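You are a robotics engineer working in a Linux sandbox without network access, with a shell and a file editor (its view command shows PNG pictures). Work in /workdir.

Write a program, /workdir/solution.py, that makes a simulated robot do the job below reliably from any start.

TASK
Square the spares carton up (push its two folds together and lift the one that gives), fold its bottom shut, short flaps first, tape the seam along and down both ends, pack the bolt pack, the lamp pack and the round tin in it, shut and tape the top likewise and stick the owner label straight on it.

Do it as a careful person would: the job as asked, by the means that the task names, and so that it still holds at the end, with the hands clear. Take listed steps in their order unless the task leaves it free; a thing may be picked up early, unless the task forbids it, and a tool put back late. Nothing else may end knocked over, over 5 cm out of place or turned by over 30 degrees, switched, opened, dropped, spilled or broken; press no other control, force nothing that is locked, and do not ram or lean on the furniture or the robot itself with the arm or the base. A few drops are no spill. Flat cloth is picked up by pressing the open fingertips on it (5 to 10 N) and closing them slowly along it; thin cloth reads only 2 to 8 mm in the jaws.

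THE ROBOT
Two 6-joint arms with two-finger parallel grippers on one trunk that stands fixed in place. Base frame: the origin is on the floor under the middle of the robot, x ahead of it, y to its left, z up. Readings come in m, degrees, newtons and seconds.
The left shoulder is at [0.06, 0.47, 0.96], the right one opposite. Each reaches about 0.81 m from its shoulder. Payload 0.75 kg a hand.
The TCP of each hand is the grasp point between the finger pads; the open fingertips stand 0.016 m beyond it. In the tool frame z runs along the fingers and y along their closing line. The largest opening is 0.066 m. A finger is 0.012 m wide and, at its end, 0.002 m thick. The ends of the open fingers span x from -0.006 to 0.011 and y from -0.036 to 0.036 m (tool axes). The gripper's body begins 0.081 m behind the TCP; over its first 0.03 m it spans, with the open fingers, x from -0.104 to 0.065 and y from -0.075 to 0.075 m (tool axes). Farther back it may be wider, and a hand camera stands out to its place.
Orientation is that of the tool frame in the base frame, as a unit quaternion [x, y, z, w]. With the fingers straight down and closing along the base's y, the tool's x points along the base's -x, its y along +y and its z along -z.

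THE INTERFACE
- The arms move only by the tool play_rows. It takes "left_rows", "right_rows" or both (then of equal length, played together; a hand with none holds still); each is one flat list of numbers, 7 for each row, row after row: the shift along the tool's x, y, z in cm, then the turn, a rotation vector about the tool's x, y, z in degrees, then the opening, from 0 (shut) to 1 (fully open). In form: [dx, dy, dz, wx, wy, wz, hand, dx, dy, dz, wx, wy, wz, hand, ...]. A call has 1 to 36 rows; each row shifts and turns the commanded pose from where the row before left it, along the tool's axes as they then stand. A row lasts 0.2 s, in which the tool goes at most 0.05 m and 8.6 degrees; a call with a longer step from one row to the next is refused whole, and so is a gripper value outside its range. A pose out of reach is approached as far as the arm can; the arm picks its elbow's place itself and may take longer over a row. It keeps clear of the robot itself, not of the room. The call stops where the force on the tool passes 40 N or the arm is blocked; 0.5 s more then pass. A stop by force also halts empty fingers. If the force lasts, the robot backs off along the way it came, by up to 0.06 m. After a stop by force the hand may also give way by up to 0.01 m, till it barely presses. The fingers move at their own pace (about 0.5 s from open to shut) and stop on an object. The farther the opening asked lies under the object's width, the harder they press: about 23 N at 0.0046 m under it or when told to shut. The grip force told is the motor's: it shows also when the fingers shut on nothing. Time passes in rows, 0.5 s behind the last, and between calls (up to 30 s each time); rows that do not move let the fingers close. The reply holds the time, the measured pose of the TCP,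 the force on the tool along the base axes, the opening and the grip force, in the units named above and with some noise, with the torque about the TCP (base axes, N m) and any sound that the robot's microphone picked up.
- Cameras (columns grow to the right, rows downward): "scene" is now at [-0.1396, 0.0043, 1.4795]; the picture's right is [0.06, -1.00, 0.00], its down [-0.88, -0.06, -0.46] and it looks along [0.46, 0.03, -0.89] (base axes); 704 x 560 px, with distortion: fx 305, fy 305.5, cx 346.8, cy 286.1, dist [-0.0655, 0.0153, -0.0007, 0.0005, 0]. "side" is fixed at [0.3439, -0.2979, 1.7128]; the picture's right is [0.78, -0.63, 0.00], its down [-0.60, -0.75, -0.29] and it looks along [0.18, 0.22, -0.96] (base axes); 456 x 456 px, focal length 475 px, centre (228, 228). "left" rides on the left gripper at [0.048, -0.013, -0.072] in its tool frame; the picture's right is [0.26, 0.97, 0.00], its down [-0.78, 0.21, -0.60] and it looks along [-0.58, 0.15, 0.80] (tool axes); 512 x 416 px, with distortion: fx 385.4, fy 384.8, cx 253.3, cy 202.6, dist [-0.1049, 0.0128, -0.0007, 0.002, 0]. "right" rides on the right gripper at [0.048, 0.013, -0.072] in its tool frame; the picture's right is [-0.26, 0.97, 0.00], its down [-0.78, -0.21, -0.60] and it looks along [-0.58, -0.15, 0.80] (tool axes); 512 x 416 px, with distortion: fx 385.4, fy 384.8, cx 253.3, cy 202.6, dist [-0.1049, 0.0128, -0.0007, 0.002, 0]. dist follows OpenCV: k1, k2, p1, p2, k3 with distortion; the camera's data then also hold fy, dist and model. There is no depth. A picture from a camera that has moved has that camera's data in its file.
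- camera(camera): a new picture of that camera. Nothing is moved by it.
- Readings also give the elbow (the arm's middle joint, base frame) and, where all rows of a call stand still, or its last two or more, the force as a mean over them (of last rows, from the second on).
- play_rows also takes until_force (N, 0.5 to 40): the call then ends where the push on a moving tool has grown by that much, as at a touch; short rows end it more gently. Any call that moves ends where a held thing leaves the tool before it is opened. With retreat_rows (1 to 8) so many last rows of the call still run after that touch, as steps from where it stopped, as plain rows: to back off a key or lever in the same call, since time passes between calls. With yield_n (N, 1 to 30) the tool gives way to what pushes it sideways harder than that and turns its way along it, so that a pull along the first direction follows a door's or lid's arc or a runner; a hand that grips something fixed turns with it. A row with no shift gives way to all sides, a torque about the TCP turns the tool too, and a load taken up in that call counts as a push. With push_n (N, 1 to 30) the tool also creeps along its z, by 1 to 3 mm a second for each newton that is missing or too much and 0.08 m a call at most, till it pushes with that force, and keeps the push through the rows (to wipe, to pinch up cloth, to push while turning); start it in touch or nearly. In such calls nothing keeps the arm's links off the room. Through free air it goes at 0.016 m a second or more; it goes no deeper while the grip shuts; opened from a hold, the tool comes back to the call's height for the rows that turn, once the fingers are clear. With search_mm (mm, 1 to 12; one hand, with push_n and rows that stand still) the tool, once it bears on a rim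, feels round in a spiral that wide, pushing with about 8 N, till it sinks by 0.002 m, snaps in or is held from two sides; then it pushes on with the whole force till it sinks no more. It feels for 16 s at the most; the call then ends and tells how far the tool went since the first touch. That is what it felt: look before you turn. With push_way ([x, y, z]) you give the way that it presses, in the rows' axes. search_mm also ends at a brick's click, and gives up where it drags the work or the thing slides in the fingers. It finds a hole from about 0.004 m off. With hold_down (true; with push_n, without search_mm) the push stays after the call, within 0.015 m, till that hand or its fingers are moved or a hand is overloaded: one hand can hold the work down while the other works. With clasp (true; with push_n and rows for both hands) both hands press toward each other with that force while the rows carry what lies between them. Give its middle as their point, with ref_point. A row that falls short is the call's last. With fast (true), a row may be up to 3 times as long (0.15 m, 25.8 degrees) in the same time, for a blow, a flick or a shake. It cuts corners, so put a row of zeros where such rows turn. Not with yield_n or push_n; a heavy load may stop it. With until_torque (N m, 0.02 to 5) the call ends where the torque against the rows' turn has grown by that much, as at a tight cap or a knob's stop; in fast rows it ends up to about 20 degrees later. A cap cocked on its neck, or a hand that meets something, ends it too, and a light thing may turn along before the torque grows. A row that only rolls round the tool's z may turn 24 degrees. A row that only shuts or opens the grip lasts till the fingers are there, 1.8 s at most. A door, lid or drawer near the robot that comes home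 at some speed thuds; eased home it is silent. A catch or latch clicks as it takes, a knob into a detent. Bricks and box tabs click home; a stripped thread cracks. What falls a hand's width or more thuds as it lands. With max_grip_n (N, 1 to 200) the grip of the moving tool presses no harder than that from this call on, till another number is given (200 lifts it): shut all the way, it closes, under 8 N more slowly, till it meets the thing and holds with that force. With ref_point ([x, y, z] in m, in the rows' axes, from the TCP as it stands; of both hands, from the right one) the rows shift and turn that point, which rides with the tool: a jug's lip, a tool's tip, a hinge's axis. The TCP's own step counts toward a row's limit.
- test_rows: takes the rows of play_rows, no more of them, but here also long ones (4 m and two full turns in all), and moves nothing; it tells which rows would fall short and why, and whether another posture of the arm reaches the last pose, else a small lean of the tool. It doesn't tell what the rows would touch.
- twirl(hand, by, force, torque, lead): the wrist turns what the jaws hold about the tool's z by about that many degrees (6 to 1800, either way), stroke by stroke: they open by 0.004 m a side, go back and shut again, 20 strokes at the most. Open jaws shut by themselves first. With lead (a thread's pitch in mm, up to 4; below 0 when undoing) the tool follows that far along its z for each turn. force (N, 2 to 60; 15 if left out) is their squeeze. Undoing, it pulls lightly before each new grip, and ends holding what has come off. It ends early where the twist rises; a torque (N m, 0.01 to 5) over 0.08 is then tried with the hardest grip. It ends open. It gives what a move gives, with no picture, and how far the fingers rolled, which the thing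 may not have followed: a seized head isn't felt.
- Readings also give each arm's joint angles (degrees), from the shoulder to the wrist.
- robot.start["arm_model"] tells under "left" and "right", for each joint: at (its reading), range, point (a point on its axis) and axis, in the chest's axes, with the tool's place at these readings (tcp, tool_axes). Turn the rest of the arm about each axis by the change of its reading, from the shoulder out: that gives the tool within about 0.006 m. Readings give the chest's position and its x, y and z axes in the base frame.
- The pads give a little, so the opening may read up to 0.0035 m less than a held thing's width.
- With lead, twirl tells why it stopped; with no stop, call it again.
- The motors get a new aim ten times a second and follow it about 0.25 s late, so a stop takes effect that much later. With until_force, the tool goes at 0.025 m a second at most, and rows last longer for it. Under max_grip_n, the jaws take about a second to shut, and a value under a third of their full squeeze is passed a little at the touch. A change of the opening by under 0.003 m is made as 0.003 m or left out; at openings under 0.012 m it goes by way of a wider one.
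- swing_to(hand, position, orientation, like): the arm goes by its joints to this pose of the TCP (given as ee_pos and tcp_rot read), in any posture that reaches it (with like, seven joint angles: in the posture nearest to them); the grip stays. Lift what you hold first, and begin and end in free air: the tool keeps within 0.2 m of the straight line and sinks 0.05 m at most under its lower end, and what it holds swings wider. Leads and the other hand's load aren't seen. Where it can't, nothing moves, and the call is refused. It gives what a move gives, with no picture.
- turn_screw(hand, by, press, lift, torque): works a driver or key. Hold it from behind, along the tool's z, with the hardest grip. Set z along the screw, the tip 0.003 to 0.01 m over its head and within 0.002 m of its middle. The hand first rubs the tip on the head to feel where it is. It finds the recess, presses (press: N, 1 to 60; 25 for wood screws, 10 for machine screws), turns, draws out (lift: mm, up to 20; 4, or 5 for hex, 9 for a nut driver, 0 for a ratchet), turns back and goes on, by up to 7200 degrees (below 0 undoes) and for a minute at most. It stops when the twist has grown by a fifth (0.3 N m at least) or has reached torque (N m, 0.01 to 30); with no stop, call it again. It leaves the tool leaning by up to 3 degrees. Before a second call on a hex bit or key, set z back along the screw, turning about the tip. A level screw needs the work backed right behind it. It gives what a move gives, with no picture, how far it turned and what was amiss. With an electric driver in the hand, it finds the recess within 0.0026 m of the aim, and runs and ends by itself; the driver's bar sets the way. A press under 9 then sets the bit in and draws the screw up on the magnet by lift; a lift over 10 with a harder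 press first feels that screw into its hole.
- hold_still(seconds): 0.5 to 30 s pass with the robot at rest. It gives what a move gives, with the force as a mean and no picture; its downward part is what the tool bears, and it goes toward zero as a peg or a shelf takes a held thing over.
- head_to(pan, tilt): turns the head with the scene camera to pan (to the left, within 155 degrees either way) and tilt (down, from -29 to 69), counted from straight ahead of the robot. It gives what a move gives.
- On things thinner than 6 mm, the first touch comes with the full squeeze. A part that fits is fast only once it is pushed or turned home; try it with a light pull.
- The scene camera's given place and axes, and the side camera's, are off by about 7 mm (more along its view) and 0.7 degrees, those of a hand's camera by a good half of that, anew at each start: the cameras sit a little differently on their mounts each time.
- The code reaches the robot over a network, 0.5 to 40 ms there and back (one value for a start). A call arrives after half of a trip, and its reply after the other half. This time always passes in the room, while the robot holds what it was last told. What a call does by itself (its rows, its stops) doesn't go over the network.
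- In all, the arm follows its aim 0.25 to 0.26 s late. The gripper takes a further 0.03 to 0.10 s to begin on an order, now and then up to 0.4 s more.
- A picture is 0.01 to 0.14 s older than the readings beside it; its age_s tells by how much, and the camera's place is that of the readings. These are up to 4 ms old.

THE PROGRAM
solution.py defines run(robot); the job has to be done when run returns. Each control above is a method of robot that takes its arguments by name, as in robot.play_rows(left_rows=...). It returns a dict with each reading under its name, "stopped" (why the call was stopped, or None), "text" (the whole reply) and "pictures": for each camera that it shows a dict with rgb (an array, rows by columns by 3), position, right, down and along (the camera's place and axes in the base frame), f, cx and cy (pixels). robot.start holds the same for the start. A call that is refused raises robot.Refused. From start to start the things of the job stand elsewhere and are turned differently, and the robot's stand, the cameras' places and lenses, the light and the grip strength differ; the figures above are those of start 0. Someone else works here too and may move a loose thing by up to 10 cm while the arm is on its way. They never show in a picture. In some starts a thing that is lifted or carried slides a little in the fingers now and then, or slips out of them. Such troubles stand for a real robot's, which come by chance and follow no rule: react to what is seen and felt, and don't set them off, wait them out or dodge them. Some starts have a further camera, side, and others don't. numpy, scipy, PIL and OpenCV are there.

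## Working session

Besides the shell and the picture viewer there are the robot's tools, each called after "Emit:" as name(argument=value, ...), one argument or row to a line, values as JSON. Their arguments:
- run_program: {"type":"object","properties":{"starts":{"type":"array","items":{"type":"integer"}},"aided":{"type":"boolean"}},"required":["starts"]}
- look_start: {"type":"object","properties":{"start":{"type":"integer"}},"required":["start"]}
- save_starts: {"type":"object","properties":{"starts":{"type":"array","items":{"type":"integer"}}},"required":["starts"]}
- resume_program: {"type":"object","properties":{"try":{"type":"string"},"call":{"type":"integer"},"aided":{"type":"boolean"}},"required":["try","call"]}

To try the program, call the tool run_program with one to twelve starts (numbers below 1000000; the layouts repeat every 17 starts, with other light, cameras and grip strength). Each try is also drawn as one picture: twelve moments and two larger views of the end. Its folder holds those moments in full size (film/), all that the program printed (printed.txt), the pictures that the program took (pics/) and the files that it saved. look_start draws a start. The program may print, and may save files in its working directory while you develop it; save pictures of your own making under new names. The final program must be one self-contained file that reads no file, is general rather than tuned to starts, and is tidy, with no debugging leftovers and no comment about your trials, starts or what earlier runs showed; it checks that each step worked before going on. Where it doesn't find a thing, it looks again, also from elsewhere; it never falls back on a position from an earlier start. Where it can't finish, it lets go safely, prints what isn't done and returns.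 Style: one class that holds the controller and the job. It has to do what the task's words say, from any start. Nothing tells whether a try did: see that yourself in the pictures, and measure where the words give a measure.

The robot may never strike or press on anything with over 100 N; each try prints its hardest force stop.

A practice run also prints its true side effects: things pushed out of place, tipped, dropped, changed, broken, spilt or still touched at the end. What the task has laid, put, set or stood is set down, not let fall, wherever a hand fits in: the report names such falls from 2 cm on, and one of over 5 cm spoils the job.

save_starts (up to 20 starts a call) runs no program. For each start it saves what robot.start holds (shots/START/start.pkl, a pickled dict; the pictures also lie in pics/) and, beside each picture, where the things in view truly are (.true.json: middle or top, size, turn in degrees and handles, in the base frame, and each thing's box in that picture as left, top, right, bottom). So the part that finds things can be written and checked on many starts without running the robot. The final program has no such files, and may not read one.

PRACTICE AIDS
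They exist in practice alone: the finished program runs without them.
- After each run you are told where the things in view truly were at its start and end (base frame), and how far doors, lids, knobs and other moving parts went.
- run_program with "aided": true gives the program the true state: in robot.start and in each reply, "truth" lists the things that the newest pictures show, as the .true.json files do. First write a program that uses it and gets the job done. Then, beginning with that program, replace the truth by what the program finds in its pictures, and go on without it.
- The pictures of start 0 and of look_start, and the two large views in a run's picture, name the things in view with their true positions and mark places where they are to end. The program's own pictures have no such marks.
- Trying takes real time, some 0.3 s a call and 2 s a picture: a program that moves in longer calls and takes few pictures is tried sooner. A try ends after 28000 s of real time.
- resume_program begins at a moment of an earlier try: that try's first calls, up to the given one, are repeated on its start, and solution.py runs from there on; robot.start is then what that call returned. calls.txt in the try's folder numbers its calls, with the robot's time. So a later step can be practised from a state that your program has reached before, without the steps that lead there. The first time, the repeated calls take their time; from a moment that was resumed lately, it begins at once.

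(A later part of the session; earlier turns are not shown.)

```bash
cd /workdir && cat src/a_geom.py src/c_world.py src/d_motion.py
```

```text
"""Erects, tapes, packs, closes and labels the spares carton with two arms."""
import itertools
import re
from types import SimpleNamespace

import cv2
import numpy as np
from scipy.optimize import least_squares
from scipy.spatial.transform import Rotation

X, Y, Z = np.eye(3)
HANDS = ('left', 'right')
TABLE = 0.72

# The arms: geometry, joint limits, servo stiffness (N m / rad) and lag (degrees).
SIDE = {'left': -1.0, 'right': 1.0}
SHOULDER = {'left': np.array([0.06, 0.47, 0.96]), 'right': np.array([0.06, -0.47, 0.96])}
UPPER, FORE, HAND, CRANK = 0.3058, 0.3, 0.1997, 11.23
LIMITS = np.array([[-172, 172], [-101, 69], [14, 175], [-172, 172], [-102, 123], [-172, 172]], float)
STIFFNESS = np.array([65.0, 150.0, 150.0, 80.0, 100.0, 15.0])
FRICTION = np.array([0.24, 0.10, 0.19, 0.15, 0.12, 0.33])
LOAD_FRICTION = np.array([0.0, 0.095, 0.085, 0.0, 0.0, 0.0])
DROOP = np.array([0.0, 0.16, 0.14, 0.7, 0.4, 0.0])
TIP, JAW = 0.016, 0.066
PARKED = np.array([0.0, -25.0, 115.0, 0.0, 88.0, 0.0])
SURVEY = np.array([[58, -17, 136, -75, 41, -60], [45, -20, 120, -40, 55, -79], [54, 44, 60, -59, 108, -73],
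                   [23, 39, 50, 26, 109, -18], [6, 30, 75, 62, 96, 26], [29, 25, 58, 7, 98, 108],
                   [35, 15, 80, 0, 100, 60], [-12, 12, 95, 50, 80, 30], [8, 15, 80, -10, 100, 0]], float)


# ------------------------------------------------------------------ geometry

def unit(v):
    v = np.asarray(v, float)
    return v / np.linalg.norm(v)


def frame(z, y=None, x=None):
    """Axes (as columns) with the given z, and y or x as near as possible to the given one."""
    z = unit(z)
    if y is None:
        y = np.cross(z, x)
    x = unit(np.cross(y, z))
    return np.column_stack([x, np.cross(z, x), z])


def cos(deg):
    return np.cos(np.radians(deg))


def sin(deg):
    return np.sin(np.radians(deg))


def rx(deg):
    c, s = cos(deg), sin(deg)
    return np.array([[1.0, 0, 0], [0, c, -s], [0, s, c]])


def ry(deg):
    c, s = cos(deg), sin(deg)
    return np.array([[c, 0, s], [0, 1.0, 0], [-s, 0, c]])


def rz(deg):
    c, s = cos(deg), sin(deg)
    return np.array([[c, -s, 0], [s, c, 0], [0, 0, 1.0]])


def turned(vector):
    """The rotation matrix of a rotation vector in degrees."""
    return cv2.Rodrigues(np.radians(np.asarray(vector, float)))[0]


def turn_of(R):
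    """The rotation vector, in degrees, of a rotation matrix."""
    return Rotation.from_matrix(R).as_rotvec(degrees=True)


def heading(v):
    return float(np.degrees(np.arctan2(v[1], v[0])))


def wrap(deg, period=360.0):
    return (deg + period / 2) % period - period / 2


def chain(hand, q):
    """The TCP, the tool's axes, and a point and an axis of each joint."""
    s = SIDE[hand]
    R1 = rz(s * q[0])
    elbow = SHOULDER[hand] + UPPER * (R1 @ ry(q[1] + CRANK))[:, 2]
    R3 = R1 @ ry(q[1] + q[2])
    wrist = elbow + FORE * R3[:, 2]
    R5 = R3 @ rz(s * q[3]) @ ry(q[4])
    R = R5 @ rz(s * q[5])
    points = np.array([SHOULDER[hand], SHOULDER[hand], elbow, wrist, wrist, wrist])
    axes = np.array([s * Z, R1[:, 1], R1[:, 1], s * R3[:, 2], R5[:, 1], s * R[:, 2]])
    return wrist + HAND * R[:, 2], R, points, axes


def fk(hand, q):
    return chain(hand, q)[:2]


def ik(hand, p, R, near=None):
    """Joint angles for a tool pose, or None: the wrist bent down, or as near as can be to `near`."""
    s = SIDE[hand]
    w = np.asarray(p) - HAND * R[:, 2] - SHOULDER[hand]
    c = (w @ w - UPPER ** 2 - FORE ** 2) / (2 * UPPER * FORE)
    if abs(c) > 1:
        return None
    e = np.arccos(c)
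    lean = np.arctan2(np.hypot(w[0], w[1]), w[2]) - np.arctan2(FORE * np.sin(e), UPPER + FORE * np.cos(e))
    q1, q2, q3 = heading(w), np.degrees(lean) - CRANK, np.degrees(e) + CRANK
    M = (rz(q1) @ ry(q2 + q3)).T @ R
    q = np.array([s * q1, q2, q3, s * heading(M[:, 2]), np.degrees(np.arccos(np.clip(M[2, 2], -1, 1))),
                  s * heading([-M[2, 0], M[2, 1]])])
    return q if near is None else min(q, flipped(q), key=lambda a: np.abs(a - near).sum())


def flipped(q):
    """The other posture of the wrist that gives the same tool pose."""
    return np.array([*q[:3], wrap(q[3] + 180), -q[4], wrap(q[5] + 180)])


def margin(q):
    """How far, in degrees, a posture is from the nearest joint limit."""
    return -99.0 if q is None else float(min((q - LIMITS[:, 0]).min(), (LIMITS[:, 1] - q).min()))


def way(p, R, grip=None, push=(0, 0, 0)):
    """A waypoint: tool pose, opening in m (None keeps it) and the force to push with."""
    return SimpleNamespace(p=np.asarray(p, float), R=R, grip=grip, push=np.asarray(push, float))


def tip_way(p, R, grip=None, push=(0, 0, 0)):
    """A waypoint given by the place of the fingertips."""
    return way(np.asarray(p, float) - TIP * R[:, 2], R, grip, push)



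def moved(w, by, grip=None):
    return way(w.p + by, w.R, w.grip if grip is None else grip)


# ------------------------------------------------------ the things of the job

# The carton: inner length and width, height of the long and short walls, flap length and board thickness.
LONG, SHORT, HIGH, LOW, FLAP, BOARD = 0.24, 0.17, 0.101, 0.093, 0.086, 0.0035
# The heading of the seam, toward the robot and its left, at which both arms reach all flaps and the tape's whole run.
SEAM = 155.0


def body(p, R, size):
    return SimpleNamespace(p=np.array(p, float), R=R, size=np.array(size, float))


def carton(p, R, skew=90.0, flaps=((0, 0, 0, 0), (0, 0, 0, 0))):
    """The carton's state: middle, axes (length, width, tube), corner angle, and its upper and lower flaps' folds."""
    return SimpleNamespace(p=np.array(p, float), R=R, skew=float(skew), flaps=np.array(flaps, float))


def lying(fold, yaw, skew):
    """The carton on its front wall, by the middle of its left fold on the table."""
    R = rz(yaw) @ np.column_stack([Y, Z, X])
    return carton(fold + R @ [-(LONG + SHORT * cos(skew)) / 2, BOARD + SHORT * sin(skew) / 2, 0], R, skew)


def wall(box, k):
    """Wall k (0 and 2 are the short ones): its middle, outward and lengthwise directions, length and height."""
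    across = np.array([-cos(box.skew), sin(box.skew), 0])
    sign = 1 if k < 2 else -1
    if k % 2:
        middle, out, length, height = across * SHORT / 2, Y, LONG, HIGH
    else:
        middle, out, length, height = X * LONG / 2, np.cross(across, Z), SHORT, LOW
    middle = box.p + sign * box.R @ (middle + out * BOARD / 2)
    return SimpleNamespace(p=middle, hinge=middle + box.R[:, 2] * height / 2, out=sign * box.R @ out,
                           along=sign * box.R @ np.cross(Z, out), length=length, height=height)


def flap(box, k, fold):
    """Wall k with the directions of its upper flap at this fold: from the crease to the edge, and off its outside."""
    w, tube = wall(box, k), box.R[:, 2]
    w.reach, w.face = tube * cos(fold) - w.out * sin(fold), w.out * cos(fold) + tube * sin(fold)
    return w


def panels(box):
    """The four walls, the four upper flaps and the four lower flaps as thin bodies."""
    walls, tube = [wall(box, k) for k in range(4)], box.R[:, 2]
    parts = [body(w.p, frame(w.out, y=tube), (w.length, w.height, BOARD)) for w in walls]
    for up, folds in zip((tube, -tube), box.flaps):
        for w, fold in zip(walls, folds):
            reach = up * cos(fold) - w.out * sin(fold)
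            parts.append(body(w.p + up * w.height / 2 + reach * FLAP / 2,
                              frame(w.out * cos(fold) + up * sin(fold), y=reach), (w.length - 0.006, FLAP, BOARD)))
    return parts


def skin(corners, step=0.014):
    """Points all over a six-sided body whose corners are ordered as block() orders them."""
    c = np.reshape(corners, (2, 2, 2, 3))
    shares = [np.linspace(0, 1, 2 + int(np.linalg.norm(np.diff(c, axis=k), axis=-1).max() / step)) for k in range(3)]
    points = np.einsum('ia,jb,kc,abcd->ijkd', *(np.column_stack([1 - t, t]) for t in shares), c)
    outer = np.ones(points.shape[:3], bool)
    outer[1:-1, 1:-1, 1:-1] = False
    return points[outer]


def corners_of(thing):
    return thing.p + block(*np.outer(thing.size, (-0.5, 0.5))) @ thing.R.T


FINGER_SKIN = np.vstack([skin(finger_points(0)[0][k:k + 8], 0.008) for k in (0, 4, 8)])
PALM_SKIN = np.vstack([skin(corners) for corners in HAND_BLOCKS])
FURNITURE = (body((0.7, 0, TABLE - 0.1), np.eye(3), (1.1, 2, 0.2)), body((-0.1, 0, 0.73), np.eye(3), (0.56, 1.3, 0.2)))


def finger_skin(opening):
    finger = FINGER_SKIN + [0, opening / 2, 0]
    return np.vstack([finger, finger * [1, -1, 1]])


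def hand_skin(opening):
    return np.vstack([finger_skin(opening), PALM_SKIN])


def gap(points, bodies):
    """The least distance of the points from the bodies; below zero inside one."""
    least, middle = 0.1, points.mean(0)
    radius = np.linalg.norm(points - middle, axis=1).max()
    for thing in bodies:
        if np.linalg.norm(np.maximum(np.abs((middle - thing.p) @ thing.R) - thing.size / 2, 0)) < radius + least:
            d = np.abs((points - thing.p) @ thing.R) - thing.size / 2
            least = min(least, (np.linalg.norm(np.maximum(d, 0), axis=1) + np.minimum(d.max(1), 0)).min())
    return least

class Packer:
    """The controller of both arms, and the job."""

    def __init__(self, robot):
        self.robot = robot
        self.reply = robot.start
        self.head = None
        self.box = None
        self.things = {}
        self.arm = {}
        for hand in HANDS:
            arm = self.arm[hand] = SimpleNamespace(
                offset=np.zeros(6), shift=np.zeros(3), mount=np.zeros(6), slip=np.zeros(6), push=np.zeros(3),
                load=(0.0, np.zeros(3)), held=np.zeros((0, 3)), grip=self.width(hand), command=self.reading(hand))
            arm.q = self.joints(hand)

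    # -------------------------------------------------------------- the arms

    def reading(self, hand):
        return (np.array(self.reply[hand + '_ee_pos']),
                Rotation.from_quat(self.reply[hand + '_tcp_rot']).as_matrix())

    def width(self, hand):
        return float(self.reply[hand + '_gripper_width'])

    def force(self, hand):
        return np.array(self.reply[hand + '_force'])

    def read_joints(self, hand):
        """The joint readings, sharpened by the finer reading of the TCP."""
        q = np.delete(np.array(self.reply[hand + '_joint angles'], float), 2)
        p, _, points, axes = chain(hand, q)
        J = np.radians(np.cross(axes, p - points).T)
        return q + J.T @ np.linalg.solve(J @ J.T + 4e-6 * np.eye(3), self.reading(hand)[0] - p)

    def joints(self, hand):
        return self.read_joints(hand) + self.arm[hand].offset

    def placed(self, hand, q):
        p, R = fk(hand, q)
        return p + self.arm[hand].shift, R

    def pose(self, hand):
        """Where the tool truly is."""
        return self.placed(hand, self.joints(hand))

    def aim(self, hand):
        """Where the tool was last sent."""
        return self.placed(hand, self.arm[hand].q)

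    def solve(self, hand, p, R, near=None):
        return ik(hand, p - self.arm[hand].shift, R, near)

    def lead(self, hand, q, slip, push):
        """How far the command must lead the joints against friction, weight and a wanted push."""
        p, R, points, axes = chain(hand, q)
        mass, centre = self.arm[hand].load

        def torque(at, force):
            return (np.cross(at - points, force) * axes).sum(1)

        own = (torque((points[1] + points[2]) / 2, -7.85 * Z) * [1, 1, 0, 0, 0, 0]
               + torque((points[2] + points[3]) / 2, -7.36 * Z) * [1, 1, 1, 0, 0, 0]
               + torque(points[3] + R @ [-0.015, 0, 0.09], -7.36 * Z))
        carried = torque(p + R @ centre, -9.81 * mass * Z)
        return (slip * (FRICTION + LOAD_FRICTION * np.abs(own + carried)) - DROOP * own
                + np.degrees((torque(p, push) - carried) / STIFFNESS))

    def rows_for(self, paths):
        """The rows for lists of (joints, opening, push) of equal length, and the step that each row belongs to."""
        rows, steps = {hand: [] for hand in paths}, []
        for k, states in enumerate(zip(*paths.values())):
            moves = {}
            for hand, (q, grip, push) in zip(paths, states):
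                arm = self.arm[hand]
                arm.slip, arm.q, arm.push = np.clip(arm.slip + (q - arm.q) / 0.15, -1, 1), q, push
                (p0, R0), arm.command = arm.command, fk(hand, q - arm.offset + self.lead(hand, q, arm.slip, push))
                moves[hand] = (R0, arm.command[0] - p0, turn_of(R0.T @ arm.command[1]), np.clip(grip / JAW, 0, 1))
            parts = 1 + int(max(max(np.linalg.norm(d) / 0.049, np.linalg.norm(w) / 8.5) for _, d, w, _ in moves.values()))
            steps += [k] * parts
            for hand, (R0, d, w, opening) in moves.items():
                rows[hand] += [[*((R0 @ turned(w * i / parts)).T @ d * 100 / parts), *(w / parts), opening]
                               for i in range(parts)]
        return rows, steps

    def play(self, paths, **options):
        """Plays lists of (joints, opening, push), one list a hand. Returns why it stopped, or None.

        A flap that gives way in the jaws counts with the robot as a lost thing; empty hands go on after that stop."""
        count = max(len(path) for path in paths.values())
        paths = {hand: path + path[-1:] * (count - len(path)) for hand, path in paths.items()}
        for _ in range(6):
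            rows, steps = self.rows_for(paths)
            for part in np.array_split(np.arange(len(steps)), -(-len(steps) // 36)):
                self.reply = self.robot.play_rows(
                    **{hand + '_rows': [float(v) for i in part for v in rows[hand][i]] for hand in paths}, **options)
                if self.reply['stopped']:
                    break
            stopped, row = self.reply['stopped'], re.search(r'stopped in row (\d+)', self.reply['text'])
            last = part[min(int(row[1]), len(part)) - 1 if row else -1]
            for hand in paths:
                self.arm[hand].grip = rows[hand][last][6] * JAW
                if stopped:
                    self.take_over(hand)
            if 'left the tool' not in str(stopped) or any(len(self.arm[hand].held) for hand in paths):
                break
            paths = {hand: path[steps[last]:] for hand, path in paths.items()}
        return stopped

    def take_over(self, hand):
        """Starts afresh from the measured pose, as the robot does after a stop."""
        arm = self.arm[hand]
        arm.command, arm.q = self.reading(hand), self.joints(hand)
        arm.slip, arm.push = np.zeros(6), np.zeros(3)

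    def plan(self, goals, speed, spin, start=None):
        """Joint paths along straight lines through the waypoints, the hands in step; None if out of reach."""
        state, paths = {}, {hand: [] for hand in goals}
        for hand in goals:
            arm = self.arm[hand]
            q = arm.q if start is None else start[hand]
            state[hand] = (q, way(*self.placed(hand, q), arm.grip, arm.push))
        for k in range(max(len(ways) for ways in goals.values())):
            legs = {}
            for hand, ways in goals.items():
                a, b = state[hand][1], ways[min(k, len(ways) - 1)]
                legs[hand] = (a, b, turn_of(a.R.T @ b.R))
            count = max(1, int(np.ceil(5 * max(max(np.linalg.norm(b.p - a.p) / speed, np.linalg.norm(w) / spin)
                                               for a, b, w in legs.values()) - 1e-6)))
            for hand, (a, b, w) in legs.items():
                q, grip = state[hand][0], a.grip if b.grip is None else b.grip
                for t in np.arange(1, count + 1) / count:
                    before, q = q, self.solve(hand, a.p + t * (b.p - a.p), a.R @ turned(t * w), q)
                    if margin(q) < 0 or np.abs(q - before).max() > 50:
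                        return None
                    paths[hand].append((q, grip, a.push + t * (b.push - a.push)))
                state[hand] = (q, way(b.p, b.R, grip, b.push))
        return paths

    def move(self, speed=0.15, spin=35.0, options=None, **goals):
        """Moves one hand or both through waypoints. Returns why it stopped, or None."""
        goals = {hand: ways if isinstance(ways, list) else [ways] for hand, ways in goals.items()}
        paths = self.plan(goals, speed, spin)
        if paths is None:
            raise RuntimeError('a pose is out of reach of the ' + ' or '.join(goals) + ' arm')
        return self.play(paths, **(options or {}))

    def swing(self, **goals):
        """Moves by the joints to postures, given as (joints, opening)."""
        return self.play({hand: self.sweep(hand, self.arm[hand].q, q, self.arm[hand].grip if grip is None else grip)
                          for hand, (q, grip) in goals.items()})

    def trim(self, *hands, gain=0.7):
        """In free air: learns from the miss how the robot's command differs from the one kept here."""
        for hand in hands:
            arm = self.arm[hand]
            (p, R), (p0, R0) = fk(hand, self.read_joints(hand)), fk(hand, arm.q - arm.offset)
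            arm.command = (arm.command[0] + gain * (p - p0), turned(gain * turn_of(R @ R0.T)) @ arm.command[1])

    def settle(self, *hands, within=0.0012, tries=3):
        """In free air: corrects the hands until they are where they were sent."""
        for _ in range(tries):
            paths = {}
            for hand in hands:
                arm = self.arm[hand]
                if np.linalg.norm(self.pose(hand)[0] - self.aim(hand)[0]) > within:
                    self.trim(hand)
                    paths[hand] = [(arm.q, arm.grip, arm.push)]
                    arm.q = self.joints(hand)
            if not paths:
                return
            self.play(paths)

    def jaws(self, force=None, **openings):
        """Opens or shuts the jaws where they are."""
        options = {} if force is None else {'max_grip_n': force}
        return self.play({hand: [(self.arm[hand].q, grip, self.arm[hand].push)] * 2
                          for hand, grip in openings.items()}, **options)

    def shifted(self, hand, by, grip=None):
        p, R = self.aim(hand)
        return way(p + by, R, grip)
```

```bash
cd /workdir && cat src/f_plan.py src/h_square.py src/i_fold.py
```

```text
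    # --------------------------------------------------------- keeping clear

    def links(self, hand, q):
        """Points along the forearm and the upper arm."""
        points = chain(hand, q)[2] + self.arm[hand].shift
        return np.vstack([np.linspace(points[3], points[2], 10), np.linspace(points[2], points[1], 8)[:5]])

    def room(self, hand, q, opening, bodies):
        """How far the arm in this posture, with what it holds, stays from the bodies."""
        p, R = self.placed(hand, q)
        points = p + np.vstack([hand_skin(opening), self.arm[hand].held]) @ R.T
        return min(gap(points, bodies), gap(self.links(hand, q), bodies) - 0.04)

    def other_arm(self, hand):
        other = HANDS[hand == 'left']
        arm = self.arm[other]
        p, R = self.placed(other, arm.q)
        shapes = [*finger_points(arm.grip), *HAND_BLOCKS] + [arm.held] * (len(arm.held) > 0)
        bodies = [body(p + R @ (c.min(0) + c.max(0)) / 2, R, np.ptp(c, axis=0)) for c in shapes]
        joints = chain(other, arm.q)[2]
        return bodies + [body((a + b) / 2, frame(b - a, y=rz(SIDE[other] * arm.q[0]) @ Y), (0.08, 0.08, 0.36))
                         for a, b in ((joints[1], joints[2]), (joints[2], joints[3]))]

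    def around(self, *but):
        """All that stands on the table, but for the things named."""
        bodies = [thing for name, thing in self.things.items() if name not in but]
        return bodies if 'carton' in but else bodies + panels(self.box)

    def eased(self, hand, w):
        """The waypoint, leant about the fingertips toward the shoulder as far as the arm's reach demands."""
        tip = w.p + TIP * w.R[:, 2]
        axis = unit(np.cross(w.R[:, 2], tip - SHOULDER[hand]))
        for lean in range(0, 60, 2):
            R = turned(lean * axis) @ w.R
            if np.linalg.norm(tip - (TIP + HAND) * R[:, 2] - SHOULDER[hand]) < 0.595:
                break
        return tip_way(tip, R, w.grip, w.push)

    def follow(self, hand, ways):
        """The postures in which the arm can go straight through all the waypoints, or None."""
        first = self.solve(hand, ways[0].p, ways[0].R)
        for q in () if first is None else sorted((first, flipped(first)), key=lambda q: abs(q[3]) - 60 * (q[4] > 0)):
            postures, fine = [], True
            for a, b in zip(ways[:1] + ways, ways):
                turn = turn_of(a.R.T @ b.R)
                count = 1 + int(max(np.linalg.norm(b.p - a.p) / 0.03, np.linalg.norm(turn) / 10))
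                for t in np.arange(1, count + 1) / count:
                    if fine:
                        before, q = q, self.solve(hand, a.p + t * (b.p - a.p), a.R @ turned(t * turn), q)
                        fine = margin(q) > 5 and abs(q[4]) > 10 and np.abs(q - before).max() < 45
                postures.append(q)
            if fine:
                return postures
        return None

    def choose(self, hand, options, bodies, enough=0.015):
        """Of (cost, waypoints, value) options: the value of the cheapest one in reach with enough room."""
        best = (-np.inf, None)
        for cost, ways, value in sorted(options, key=lambda option: option[0]):
            score = enough - cost
            if score <= best[0]:
                break
            postures = self.follow(hand, ways)
            for q, w in zip(postures or (), ways):
                if score > best[0]:
                    score = min(score, self.room(hand, q, w.grip or 0.0, bodies) - cost)
            if postures and score > best[0]:
                best = (score, value, cost)
        if best[1] is None:
            raise RuntimeError(f'the {hand} arm does not reach the work')
        self.note(f'chose {hand} room {best[0] + best[2]:.4f} cost {best[2]:.4f}', None)
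        return best[1]

    def sweep(self, hand, q0, q1, grip):
        """A path that moves all joints evenly, but for the wrist's rolls, which rest while it straightens."""
        if q0[4] * q1[4] < 0 and np.abs(q1 - q0)[[3, 5]].max() > 1:
            a, b = (q0 + (q1 - q0) * np.clip((q0[4] - bend) / (q0[4] - q1[4]), 0, 1)
                    for bend in np.sign(q0[4]) * np.array([14, -14]))
            a[[3, 5]] = b[[3, 5]] = (a + b)[[3, 5]] / 2
            return self.sweep(hand, q0, a, grip) + self.sweep(hand, a, b, grip) + self.sweep(hand, b, q1, grip)
        poses = [fk(hand, q0 + t * (q1 - q0)) for t in np.linspace(0, 1, 9)]
        count = 1 + int(8 * max(max(np.linalg.norm(b[0] - a[0]) / 0.04, np.linalg.norm(turn_of(a[1].T @ b[1])) / 8)
                                for a, b in zip(poses, poses[1:])))
        count = max(count, int(np.abs(q1 - q0).max() / 12))
        return [(q0 + (q1 - q0) * k / count, grip, np.zeros(3)) for k in range(1, count + 1)]

    def route(self, hand, goal, grip, bodies):
        """A path through free air to a posture."""
        start = self.arm[hand].q
        need = min(0.025, *(self.room(hand, q, grip, bodies) - 0.003 for q in (start, goal)))

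        def raised(q, by):
            p, R = self.placed(hand, q)
            return self.solve(hand, p + by * (Z + 0.3 * unit((SHOULDER[hand] - p) * [1, 1, 0])), R, q)

        detours = [[]]
        for by in (0.05, 0.1, 0.16, 0.24):
            detours += [[raised(goal, by)], [raised(start, by)], [raised(start, by), raised(goal, by)]]
        detours += [[PARKED]] + [[raised(start, by), PARKED, raised(goal, by)] for by in (0.05, 0.1, 0.16)]
        chance = np.random.default_rng(0)
        detours += [[q + chance.normal(0, 18, 6) for q in (start, goal)] for _ in range(150)]
        for detour in detours:
            if all(margin(q) > 0 for q in detour):
                stops = [start, *detour, goal]
                path = [step for a, b in zip(stops, stops[1:]) for step in self.sweep(hand, a, b, grip)]
                postures = [start] + [step[0] for step in path]
                postures += [(a + b) / 2 for a, b in zip(postures, postures[1:])]
                if all(self.room(hand, q, grip, bodies) >= need for q in postures):
                    return path
        raise RuntimeError(f'the {hand} arm finds no free way')

    def travel(self, but=(), **goals):
        """Takes the hands through free air to the first of the waypoints ahead of them; for None, parks them."""
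        starts, paths = {hand: self.arm[hand].q for hand in goals}, {}
        try:
            for hand, ways in goals.items():
                postures = [PARKED] if ways is None else self.follow(hand, ways)
                if postures is None:
                    raise RuntimeError(f'a pose is out of reach of the {hand} arm')
                q, grip = postures[0], self.arm[hand].grip if ways is None or ways[0].grip is None else ways[0].grip
                paths[hand] = self.route(hand, q, grip, [*FURNITURE, *self.around(*but), *self.other_arm(hand)])
                self.arm[hand].q = q
            apart = True
            for k in range(max(map(len, paths.values())) if len(paths) == 2 else 0):
                (q, grip, _), (self.arm['right'].q, _, _) = (paths[h][min(k, len(paths[h]) - 1)] for h in HANDS)
                apart = apart and self.room('left', q, grip, self.other_arm('left')) > 0.01
        finally:
            for hand, q in starts.items():
                self.arm[hand].q = q
        for group in [paths] if apart else [{hand: path} for hand, path in paths.items()]:
            if self.play(group):
                raise RuntimeError('an arm met something on its way')
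            self.trim(*group, gain=0.4)

    # ------------------------------------------------- squaring the carton up

    def on_table(self, spot, R, grip, toward, lift=0.0, push=(0, 0, 0)):
        """The waypoint with the fingertips on the table and their foremost low corner at a spot."""
        tips = np.vstack([finger[:4] for finger in finger_points(grip)]) @ R.T
        return way(spot - toward * (tips @ toward).max() + (lift - tips[:, 2].min()) * Z, R, grip, push)

    def stop_pose(self, fold, yaw, aside):
        """How the left hand can bear on the lower layer of the left fold: its axes, and where along the fold."""
        Q, options, points = rz(yaw), [], hand_skin(0.0)
        for roll, lean, back in itertools.product(range(0, 360, 15), range(20, 36, 3), range(-10, 41, 10)):
            R = ry(-back) @ rx(-lean) @ rz(roll) @ frame(-Z, Y)
            edges = np.vstack([finger[:8] for finger in finger_points(0.0)]) @ R.T
            foremost = edges[edges[:, 1].argmin()]
            height = foremost[2] - edges[:, 2].min()
            if 0.0015 < height < 0.0044:
                beyond = (points @ R.T - foremost)[points[:, 2] < -0.02]
                more = 98 - np.degrees(np.arctan2(beyond[:, 2], -beyond[:, 1])).min()
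                for along in (0.0, -0.012, -0.022, 0.012):
                    first = self.on_table(fold + Q @ [along, 0.008, 0], Q @ R, 0.0, -Q[:, 1])
                    last = self.on_table(aside + along * X, rx(-more) @ R, 0.0, -Y, 0.03)
                    ways = [moved(first, 0.09 * Z), first, self.on_table(aside + along * X, R, 0.0, -Y), last]
                    cost = 0.1 * abs(along) + 1e-4 * more + 2 * abs(height - 0.003)
                    options.append((cost, ways, (ways, R, more, along)))
        return self.choose('left', options, [FURNITURE[1], *self.around('carton')])

    def pusher_pose(self, fold, yaw, along):
        """How the right hand's two fingers can bear on the top edge of the right fold."""
        Q, options = rz(yaw), []
        for side, lean, grip, shift in itertools.product((1, -1), (6, 0), (0.046, 0.03), (0.0, 0.008, -0.008)):
            at = np.clip(along + shift, grip / 2 - 0.042, 0.042 - grip / 2)
            R = rx(lean) @ frame(-Z, x=-side * Y)
            cost = 3e-4 * (6 - lean) + 0.002 * (side < 0) + 0.15 * (0.046 - grip) + 0.3 * abs(at - along)
            options.append((cost, [self.on_table(fold + Q @ [at, -LONG - SHORT - 0.012, 0], Q @ R, grip, Q[:, 1])],
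                            (R, grip, at)))
        return self.choose('right', options, self.around('carton'), 0.008)

    def feel_table(self, **poses):
        """Sets the fingertips on the table and corrects the arms' height by what they read there."""
        self.move(speed=0.02, **{hand: way(w.p - 0.0025 * Z, w.R, w.grip) for hand, w in poses.items()})
        for hand, w in poses.items():
            arm, (p, R) = self.arm[hand], self.pose(hand)
            high = p[2] + (np.vstack(finger_points(self.width(hand))) @ R[2]).min() - TABLE
            arm.shift, arm.mount = arm.shift - high * Z, arm.mount - high * np.eye(6)[2]

    def square_up(self, force):
        """Pushes the two folds together, lifts the right one and brings the walls upright."""
        fold = self.box.p + self.box.R @ [(LONG + SHORT * cos(self.box.skew)) / 2, 0, 0]
        fold[2], yaw = TABLE, heading(self.box.R[:, 2])
        aside = np.array([self.depth, 0.05, TABLE])
        ways, stop, more, along = self.stop_pose(fold, yaw, aside)
        pusher, grip, at = self.pusher_pose(fold, yaw, along)
        sides = np.vstack(finger_points(grip)) @ pusher.T
        low, high = (rim[rim[:, 1].argmax()] * [0, 1, 1] for rim in (sides[:4], sides[4:8]))

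        def hands(skew, push, shifted=0.0, leant=0.0, back=0.0, down=0.0):
            Q, spot = rz(yaw * (1 - shifted)), fold + shifted * (aside - fold) + back * Y
            left = self.on_table(spot + Q @ [along, 0.002 * sin(skew), 0], Q @ rx(-more * leant) @ stop, 0.0, -Q[:, 1],
                                 0.03 * leant + 0.003 * (down == 0), Q @ [0, -0.85 * push, -down])
            edge = [at, -LONG - SHORT * cos(skew) - 0.002 * sin(skew), 2 * BOARD + SHORT * sin(skew)]
            touch = low + unit(high - low) * np.interp(skew, (10, 40), (0.009, 0.012))
            return left, way(spot + Q @ (edge - touch), Q @ pusher, grip, Q @ [0, push, 0])

        def go(steps, speed):
            left, right = zip(*steps)
            return self.move(left=list(left), right=list(right), speed=speed)

        Q = rz(yaw)
        beside = {'left': self.on_table(fold + Q @ [along, 0.008, 0], Q @ stop, 0.0, -Q[:, 1]),
                  'right': self.on_table(fold + Q @ [at, -LONG - SHORT - 0.012, 0], Q @ pusher, grip, Q[:, 1])}
        self.travel(left=ways, right=[moved(beside['right'], 0.09 * Z), beside['right']])
        self.move(speed=0.08, **{hand: way(w.p + 0.016 * Z, w.R) for hand, w in beside.items()})
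        self.settle(*HANDS)
        self.feel_table(**beside)
        self.move(speed=0.02, **{hand: way(w.p + 0.003 * Z, w.R) for hand, w in beside.items()})
        go([hands(2, 0), hands(2, 0, down=4)] + [hands(2, f, down=4) for f in np.linspace(4, force, 5)], 0.02)
        self.note('pushed')
        go([hands(a, force, down=4) for a in (6, 10)], 0.015)
        self.note('gave')
        go([hands(a, np.interp(a, (10, 16, 25, 40, 55), (force, 12, 8, 5, 3)), down=4) for a in range(13, 56, 3)], 0.06)
        self.note('55')
        go([hands(55, 2), hands(55, 2, 1), hands(60, 2, 1, 0.3)], 0.06)
        self.note('moved')
        go([hands(a, 2, 1, min(1.0, (a - 50) / 30)) for a in range(65, 91, 5)], 0.07)
        self.note('square')
        go([hands(a, 1, 1, np.clip((a - 50) / 30, 0, 1), 0.07 * min(1.0, (90 - a) / 50)) for a in range(85, 29, -5)], 0.07)
        self.note('released')
        self.box = lying(aside + 0.07 * Y, 0.0, 28.0)
        self.move(left=self.shifted('left', [0, 0.01, 0.1]),
                  right=[self.shifted('right', [0, -0.025, 0.02]), self.shifted('right', [0, -0.03, 0.1])])

    def flap_grip(self, box, k, fold, slant, side, grip=None, depth=0.03):
        """The waypoint that holds upper flap k by its edge, the hand slanted in the flap's plane."""
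        w = flap(box, k, fold)
        R = frame(w.along * sin(slant) - w.reach * cos(slant), y=side * w.face)
        return tip_way(w.hinge + w.reach * (FLAP - depth), R, grip)

    def stand_up(self):
        """Takes the lying tube by its upper bottom flap and stands it on end, bottom up."""
        box = carton(self.box.p, self.box.R @ rx(180), 180 - self.box.skew)
        hinge = wall(box, 3).hinge
        offset = box.R[:, 0] * ((box.p - hinge) @ box.R[:, 0] - 0.01)
        hinge, yaw = hinge + offset, heading(-box.R[:, 2])
        goal = np.array([self.depth + 0.055, -0.05, TABLE + FLAP + HIGH + 0.001])
        options = []
        for side, slant, bend in itertools.product((1, -1), (22, 30, 38), (35, 42, 50)):
            hold = moved(self.flap_grip(box, 3, -bend, slant, side, JAW, 0.036), offset)
            under = moved(hold, -min(0.038, hold.p[2] - TABLE - 0.05) * Z)

            def carried(to, tilt):
                turn = ry(tilt) @ rz(-yaw)
                return way(to + turn @ (hold.p - hinge), turn @ hold.R)

            ways = [moved(under, 0.045 * box.R[:, 2] + 0.06 * Z), moved(under, 0.045 * box.R[:, 2]), under, hold,
                    carried(hinge + 0.1 * Z, 10), carried(goal + [-0.12, 0, 0.055], 90 - bend),
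                    carried(goal + [-0.05, 0, 0.022], 90 - bend), carried(goal, 90 - bend)]
            options.append((1e-4 * (slant - 22) + 3e-4 * (bend - 35), ways, ways))
        ways = self.choose('right', options, [FURNITURE[1], *self.around('carton')])
        self.travel(right=ways)
        self.move(right=ways[1], speed=0.1)
        self.settle('right')
        self.move(right=ways[2:4], speed=0.06)
        self.note('scooped')
        self.jaws(right=0.0)
        self.note('pinched')
        self.move(right=ways[4:6], speed=0.1)
        self.note('hangs', ['scene'])
        self.move(right=ways[6:], speed=0.06)
        self.note('stands')
        self.jaws(right=0.04)
        self.move(right=moved(ways[-1], -0.06 * ways[-1].R[:, 2]))
        self.box = carton([self.depth, -0.04, TABLE + FLAP + HIGH / 2], rz(90), 135)

    def pinch(self, box, hold, fold=0.0):
        """The waypoint of a hand that pinches an upper flap, given as (flap, place along it, slant, side)."""
        k, along, slant, side = hold
        return moved(self.flap_grip(box, k, fold, slant, side, 0.0, 0.033), along * wall(box, k).along)

    def lead_by_flaps(self, places, stages):
        """Pinches two opposite flaps, given as (flap, place along it, slants), and leads the carton through stages."""
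        box, holds, ways = self.box, {}, {}
        path = [box, *(carton(stage.p + 0.007 * Z, stage.R, stage.skew) for stage in (box, *stages)), stages[-1]]
        for hand, (k, along, slants, sides) in places.items():
            options = []
            for side, slant, bend in itertools.product(sides, slants, (0, 10)):
                held = [self.pinch(stage, (k, along, slant, side), -bend) for stage in path]
                held = [self.eased(hand, moved(held[0], 0.055 * Z, JAW)), moved(held[0], 0, JAW), *held[1:]]
                cost = 1e-4 * (abs(slant) + 3 * bend)
                options.append((cost, held, (held, (k, along, slant, side))))
            ways[hand], holds[hand] = self.choose(hand, options, [])
        self.travel(**ways)
        self.settle(*HANDS, within=0.003)
        self.move(speed=0.08, **{hand: w[1] for hand, w in ways.items()})
        self.jaws(left=0.0, right=0.0)
        self.note('pinched')
        self.move(speed=0.08, **{hand: w[2:] for hand, w in ways.items()})
        self.box = carton(stages[-1].p, stages[-1].R, stages[-1].skew, box.flaps)
        return holds

    def let_go(self, *hands):
        """Opens the jaws and draws them off a flap."""
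        self.jaws(**{hand: 0.04 for hand in hands})
        self.move(**{hand: self.eased(hand, self.shifted(hand, 0.055 * unit(Z - self.aim(hand)[1][:, 2])))
                     for hand in hands})

    def at_work(self, yaw, skew=90.0):
        return carton([self.depth - 0.01, np.interp(yaw, (90, SEAM), (-0.015, -0.05)), self.box.p[2]], rz(yaw), skew)

    def true_up(self):
        """Bends the corners past square, so that they stay square."""
        slants = range(-24, 25, 8)
        self.lead_by_flaps({'left': (0, 0.0, slants, (1, -1)), 'right': (2, 0.0, slants, (1, -1))},
                           [self.at_work(90, skew) for skew in (90, 28, 90)])
        self.let_go(*HANDS)

    def turn_carton(self, yaw):
        return self.lead_by_flaps({'left': (3, 0.082, (-45,), (1,)), 'right': (1, 0.075, (0,), (-1,))},
                                  [self.at_work(yaw)])

    # ------------------------------------------------------ folding the flaps

    def flap_push(self, k, fold, R, grip, radius, aside=0.0, force=0.0):
        """The waypoint at which the fingers bear on the outside of upper flap k, their tips so far from its crease."""
        w = flap(self.box, k, fold)
        points = (finger_skin(grip) - TIP * Z) @ R.T
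        over = points[np.abs(points @ w.reach + radius - FLAP / 2) < FLAP / 2]
        spot = w.hinge + w.reach * radius + w.along * aside + w.face * (BOARD / 2 - (over @ w.face).min())
        return tip_way(spot, R, grip, -force * w.face)

    def fold_short_flaps(self):
        """Folds both short flaps past level, each hand pushing against the other."""
        ways = {}
        for hand, k in (('left', 0), ('right', 2)):
            out, arc = wall(self.box, k).out, []
            for fold in (-15, 0, 15, 30, 50, 70, 90, 110, 126):
                lean = np.interp(fold, (0, 90, 130), (32, 15, 6))
                R = frame(-Z * cos(lean) - out * sin(lean), x=-out)
                arc.append(self.flap_push(k, fold, R, 0.056, 0.056, force=2.0 * (fold > 0)))
            ways[hand] = [self.eased(hand, moved(arc[0], 0.05 * Z))] + arc
        self.travel(**ways)
        self.settle(*HANDS, within=0.003)
        self.move(speed=0.06, **{hand: w[1:] for hand, w in ways.items()})
        self.note('folded')
        self.move(speed=0.1, **{hand: [moved(back, 0) for back in w[-2:3:-1]] for hand, w in ways.items()})
        self.box.flaps[0, [0, 2]] = 62

    def astride(self, hold, lean, grip, inside, height, push=(0, 0, 0)):
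        """The waypoint of a hand astride an upper flap, by the place of the outer fingertip from the crease."""
        k, along, slant, side = hold
        w = flap(self.box, k, lean)
        R = frame(w.along * sin(slant) - w.reach * cos(slant), y=side * w.face)
        spot = w.hinge + along * w.along - inside * w.out + height * Z - w.face * grip / 2
        low = min((R @ [x, 0, 0] for x in (-0.002, 0.009)), key=lambda corner: corner[2])
        return tip_way(spot - low, R, grip, push)

    def outer_push(self, hold, fold, lean, grip, force, radius=0.06):
        """The waypoint at which the outer finger of a hand astride a flap pushes it in."""
        return self.astride(hold, lean, grip, radius * sin(fold) - 0.002 * cos(fold),
                            radius * cos(fold) + 0.002 * sin(fold), -force * flap(self.box, hold[0], fold).face)

    def crease_left_flap(self):
        """Squeezes the left short flap against its wall, so that it springs back no higher than level."""
        options = []
        for side, slant, along in itertools.product((1, -1), (8, 12, 16), (0.008, 0.016, 0.024)):
            hold = (0, -side * along, -side * slant, side)
            ways = [self.astride(hold, lean, JAW, -0.02, height)
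                    for lean, height in ((-12, 0.1), (-5, 0.03), (0, 0.0), (0, -0.028))]
            options.append((1e-4 * slant, ways, (ways, hold)))
        ways, hold = self.choose('left', options, panels(self.box)[5:8:2], 0.01)
        self.travel(right=None, left=ways)
        self.settle('left', within=0.003)
        self.move(speed=0.07, left=ways[1:] + [self.astride(hold, 0, grip, -0.002 - 4 * grip ** 2, -0.028)
                                               for grip in np.linspace(0.06, 0.0, 9)])
        self.jaws(left=0.0)
        self.note('squeezed')
        self.move(speed=0.08, left=[self.astride(hold, 0, grip, -0.006, -0.028) for grip in (0.02, 0.035, 0.05)]
                  + [moved(w, 0, 0.05) for w in ways[2::-1]])
        self.box.flaps[0, 0] = 90

    def fold_long_flaps(self, left, right):
        """With both long flaps pinched: folds them over the short ones, and leaves a left finger on each."""
        out = self.box.R[:, 1]
        self.jaws(right=0.026)
        self.move(speed=0.05, right=[self.astride(right, 0, 0.026, -0.004, height) for height in (0.05, -0.008)])
        self.note('held')
        self.move(speed=0.05, spin=25, left=[self.pinch(self.box, left, fold) for fold in (14, 28, 42, 56)])
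        self.note('begun')
        left = (3, 0.075, -42, left[3])
        steps = ((55, 50, 0.014, 1), (58, 35, 0.03, 2), (64, 20, 0.045, 2), (75, 4, 0.045, 2), (84, 0, 0.03, 3),
                 (90, 0, 0.012, 4))
        self.move(speed=0.05, left=[self.outer_push(left, *step) for step in steps])
        self.note('first')
        self.move(left=self.outer_push(left, 90, 0, 0.012, 14))
        self.move(right=self.astride(right, 0, 0.026, -0.008, 0.04))
        right = (1, 0.03, 0, right[3])
        self.move(speed=0.05, right=[self.outer_push(right, fold, -12, 0.04, 2.5 * (fold > 0)) for fold in (-5, 0, 15, 30)])
        self.note('second 30')
        self.move(speed=0.05, right=[self.outer_push(right, fold, -12, 0.05, 2.5) for fold in (45, 60, 75, 88)] + [self.outer_push(right, 90, 0, 0.05, 10)])
        self.note('second')
        self.box.flaps[0] = 90
        self.move(speed=0.05, left=[self.astride(left, 0, 0.012, 0.06, 0.012), self.astride(left, 0, 0.04, 0.06, 0.012),
                                    self.astride(left, 0, 0.06, 0.057, 0.012), self.outer_push(left, 90, 0, 0.06, 14, 0.057)])
        self.note('astride')
        self.move(right=self.eased('right', self.shifted('right', 0.05 * Z + 0.03 * out)))
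```

Emit:
resume_program(
  try="030_start1",
  call=75,
  aided=true,
)

```text
start 1: the program ran to its end; ended at 165 s after 24 calls; force stops 0; side effects: spares carton back bottom is still touched; spares carton front bottom is still touched; picture: runs/035_start1/film.png
truly, at the start (base frame, m): spares carton middle [0.445, 0.05, 0.722], turned -90.0 degrees; bolt pack middle [0.424, 0.384, 0.737], turned -80.0 degrees; spares carton inside top [0.4, 0.05, 0.808], turned -90.0 degrees; lamp pack middle [0.333, -0.32, 0.74], turned -93.0 degrees; round tin middle [0.318, 0.305, 0.735], turned -167.0 degrees; owner label middle [0.485, 0.265, 0.795], turned -90.0 degrees; spares carton back bottom flap middle [0.351, -0.12, 0.732], turned to 0.0 degrees (shut 90.0, open 0.0); label feeder middle [0.511, 0.265, 0.757], turned -90.0 degrees; spares carton left bottom flap middle [0.355, 0.085, 0.729], turned to 0.0 degrees (shut 90.0, open 0.0); spares carton left wall middle [0.445, 0.085, 0.729], turned to 2.0 degrees (shut 90.0, open 0.0); spares carton front bottom flap middle [0.351, 0.05, 0.722], turned to 0.0 degrees (shut 90.0, open 0.0); spares carton back wall middle [0.445, -0.12, 0.732], turned to 178.0 degrees (shut 90.0, open 0.0); spares carton left top flap middle [0.535, 0.085, 0.729], turned to 0.0 degrees (shut 90.0, open 0.0); spares carton front top flap middle [0.539, 0.05, 0.722], turned to 0.0 degrees (shut 90.0, open 0.0); spares carton back top flap middle [0.539, -0.12, 0.732], turned to 0.0 degrees (shut 90.0, open 0.0)
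truly, at the end (base frame, m): spares carton middle [0.461, -0.09, 0.856], turned -3.0 degrees; bolt pack middle [0.424, 0.384, 0.737], turned -80.0 degrees; spares carton inside top [0.465, -0.004, 0.901], turned -3.0 degrees; lamp pack middle [0.333, -0.32, 0.74], turned -93.0 degrees; round tin middle [0.318, 0.305, 0.735], turned -167.0 degrees; owner label middle [0.485, 0.265, 0.795], turned -90.0 degrees; spares carton front bottom flap middle [0.461, -0.078, 0.948], turned to 16.9 degrees (shut 90.0, open 0.0); spares carton left bottom flap middle [0.389, -0.001, 0.9], turned to 94.9 degrees (shut 90.0, open 0.0); spares carton left wall middle [0.347, 0.003, 0.856], turned to 87.7 degrees (shut 90.0, open 0.0); spares carton back bottom flap middle [0.474, 0.04, 0.907], turned to 90.3 degrees (shut 90.0, open 0.0); spares carton right bottom flap middle [0.547, -0.006, 0.903], turned to 90.1 degrees (shut 90.0, open 0.0); spares carton back wall middle [0.476, 0.083, 0.856], turned to 92.3 degrees (shut 90.0, open 0.0); spares carton left top flap middle [0.346, 0.003, 0.767], turned to -1.3 degrees (shut 90.0, open 0.0); spares carton right wall middle [0.59, -0.01, 0.856], turned to 87.7 degrees (shut 90.0, open 0.0); spares carton front top flap middle [0.461, -0.09, 0.763], turned to 0.7 degrees (shut 90.0, open 0.0); spares carton back top flap middle [0.476, 0.082, 0.763], turned to 0.6 degrees (shut 90.0, open 0.0)
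truly, parts that move: spares carton back bottom flap turns from 90 (shut) to 0 (open) degrees: 0 at the start, -0.5 to 90.4 on the way, 90.3 at the end; spares carton left bottom flap turns from 90 (shut) to 0 (open) degrees: 0 at the start, 0 to 171.7 on the way, 94.9 at the end; spares carton left wall turns from 90 (shut) to 0 (open) degrees: 2 at the start, 2 to 91.8 on the way, 87.7 at the end; spares carton front bottom flap turns from 90 (shut) to 0 (open) degrees: 0 at the start, -3.3 to 45.6 on the way, 16.9 at the end; spares carton back wall turns from 90 (shut) to 0 (open) degrees: 178 at the start, 88.2 to 178 on the way, 92.3 at the end; spares carton left top flap turns from 90 (shut) to 0 (open) degrees: 0 at the start, -1.4 to 0 on the way, -1.3 at the end; spares carton front top flap turns from 90 (shut) to 0 (open) degrees: 0 at the start, -11.1 to 2 on the way, 0.7 at the end; spares carton back top flap turns from 90 (shut) to 0 (open) degrees: 0 at the start, 0 to 15.1 on the way, 0.6 at the end
#77 sync | C[439 -10 856] h92 r-0 t0 s92 ft2 lb65 rb64
chose left room 0.0100 cost 0.0012
#80 squeezed L[447 110 896]e[-1 -4 3]F[7 -8 -1]w7 R[295 -471 1059]e[0 0 0]F[4 1 2]w56 | C[439 -8 857] h93 r-0 t0 s93 lb172 rb64
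#83 sync | C[440 -1 856] h93 r-0 t0 s93 lb119 rb64
chose left room 0.0150 cost 0.0045
chose right room 0.0150 cost 0.0000
#86 pinched L[522 93 968]e[-1 0 -3]F[3 0 4]w3 R[354 -74 976]e[-2 1 0]F[5 6 5]w3 | C[439 -1 856] h93 r-0 t0 s92 lb113 rb64
#89 held L[390 69 969]e[-2 1 -2]F[0 0 2]w3 R[474 -150 919]e[1 1 5]F[3 1 9]w26 | C[445 -48 856] h156 r-0 t0 s88 lb95 rb91
#90 begun L[373 22 945]e[3 2 2]F[-3 11 2]w3 R[474 -150 919]e[1 1 5]F[1 1 8]w27 | C[447 -50 857] h156 r0 t0 s90 bb53 lb95 rb91
#91 first L[369 -5 932]e[-9 -7 5]F[2 -10 5]w13 R[474 -150 919]e[1 1 4]F[1 2 8]w26 | C[447 -44 856] h158 r0 t0 s89 bb87 fb-3 ft-3 lb95 rb91
#94 second 30 L[372 3 927]e[-5 1 0]F[-2 0 20]w13 R[448 -104 981]e[0 -4 1]F[-10 -11 2]w41 | C[451 -37 856] h157 r-0 t0 s88 bb90 bt8 fb14 ft-7 lb95 rb91
#95 second L[381 13 925]e[4 11 -2]F[-5 6 21]w12 R[473 -72 948]e[8 -9 23]F[-12 -16 27]w51 | C[461 -22 854] h160 r-0 t0 s88 bb90 bt15 fb46 ft-11 lb95 rb91
#96 astride L[376 -7 926]e[8 10 -1]F[-1 6 27]w60 R[472 -75 915]e[8 -12 -10]F[2 -3 14]w51 | C[469 -1 856] h177 r-0 t0 s92 bb90 fb21 lb95 rb90
#99 sync | C[468 -4 856] h177 r-0 t0 s92 bb90 fb17 lb95 rb90
```

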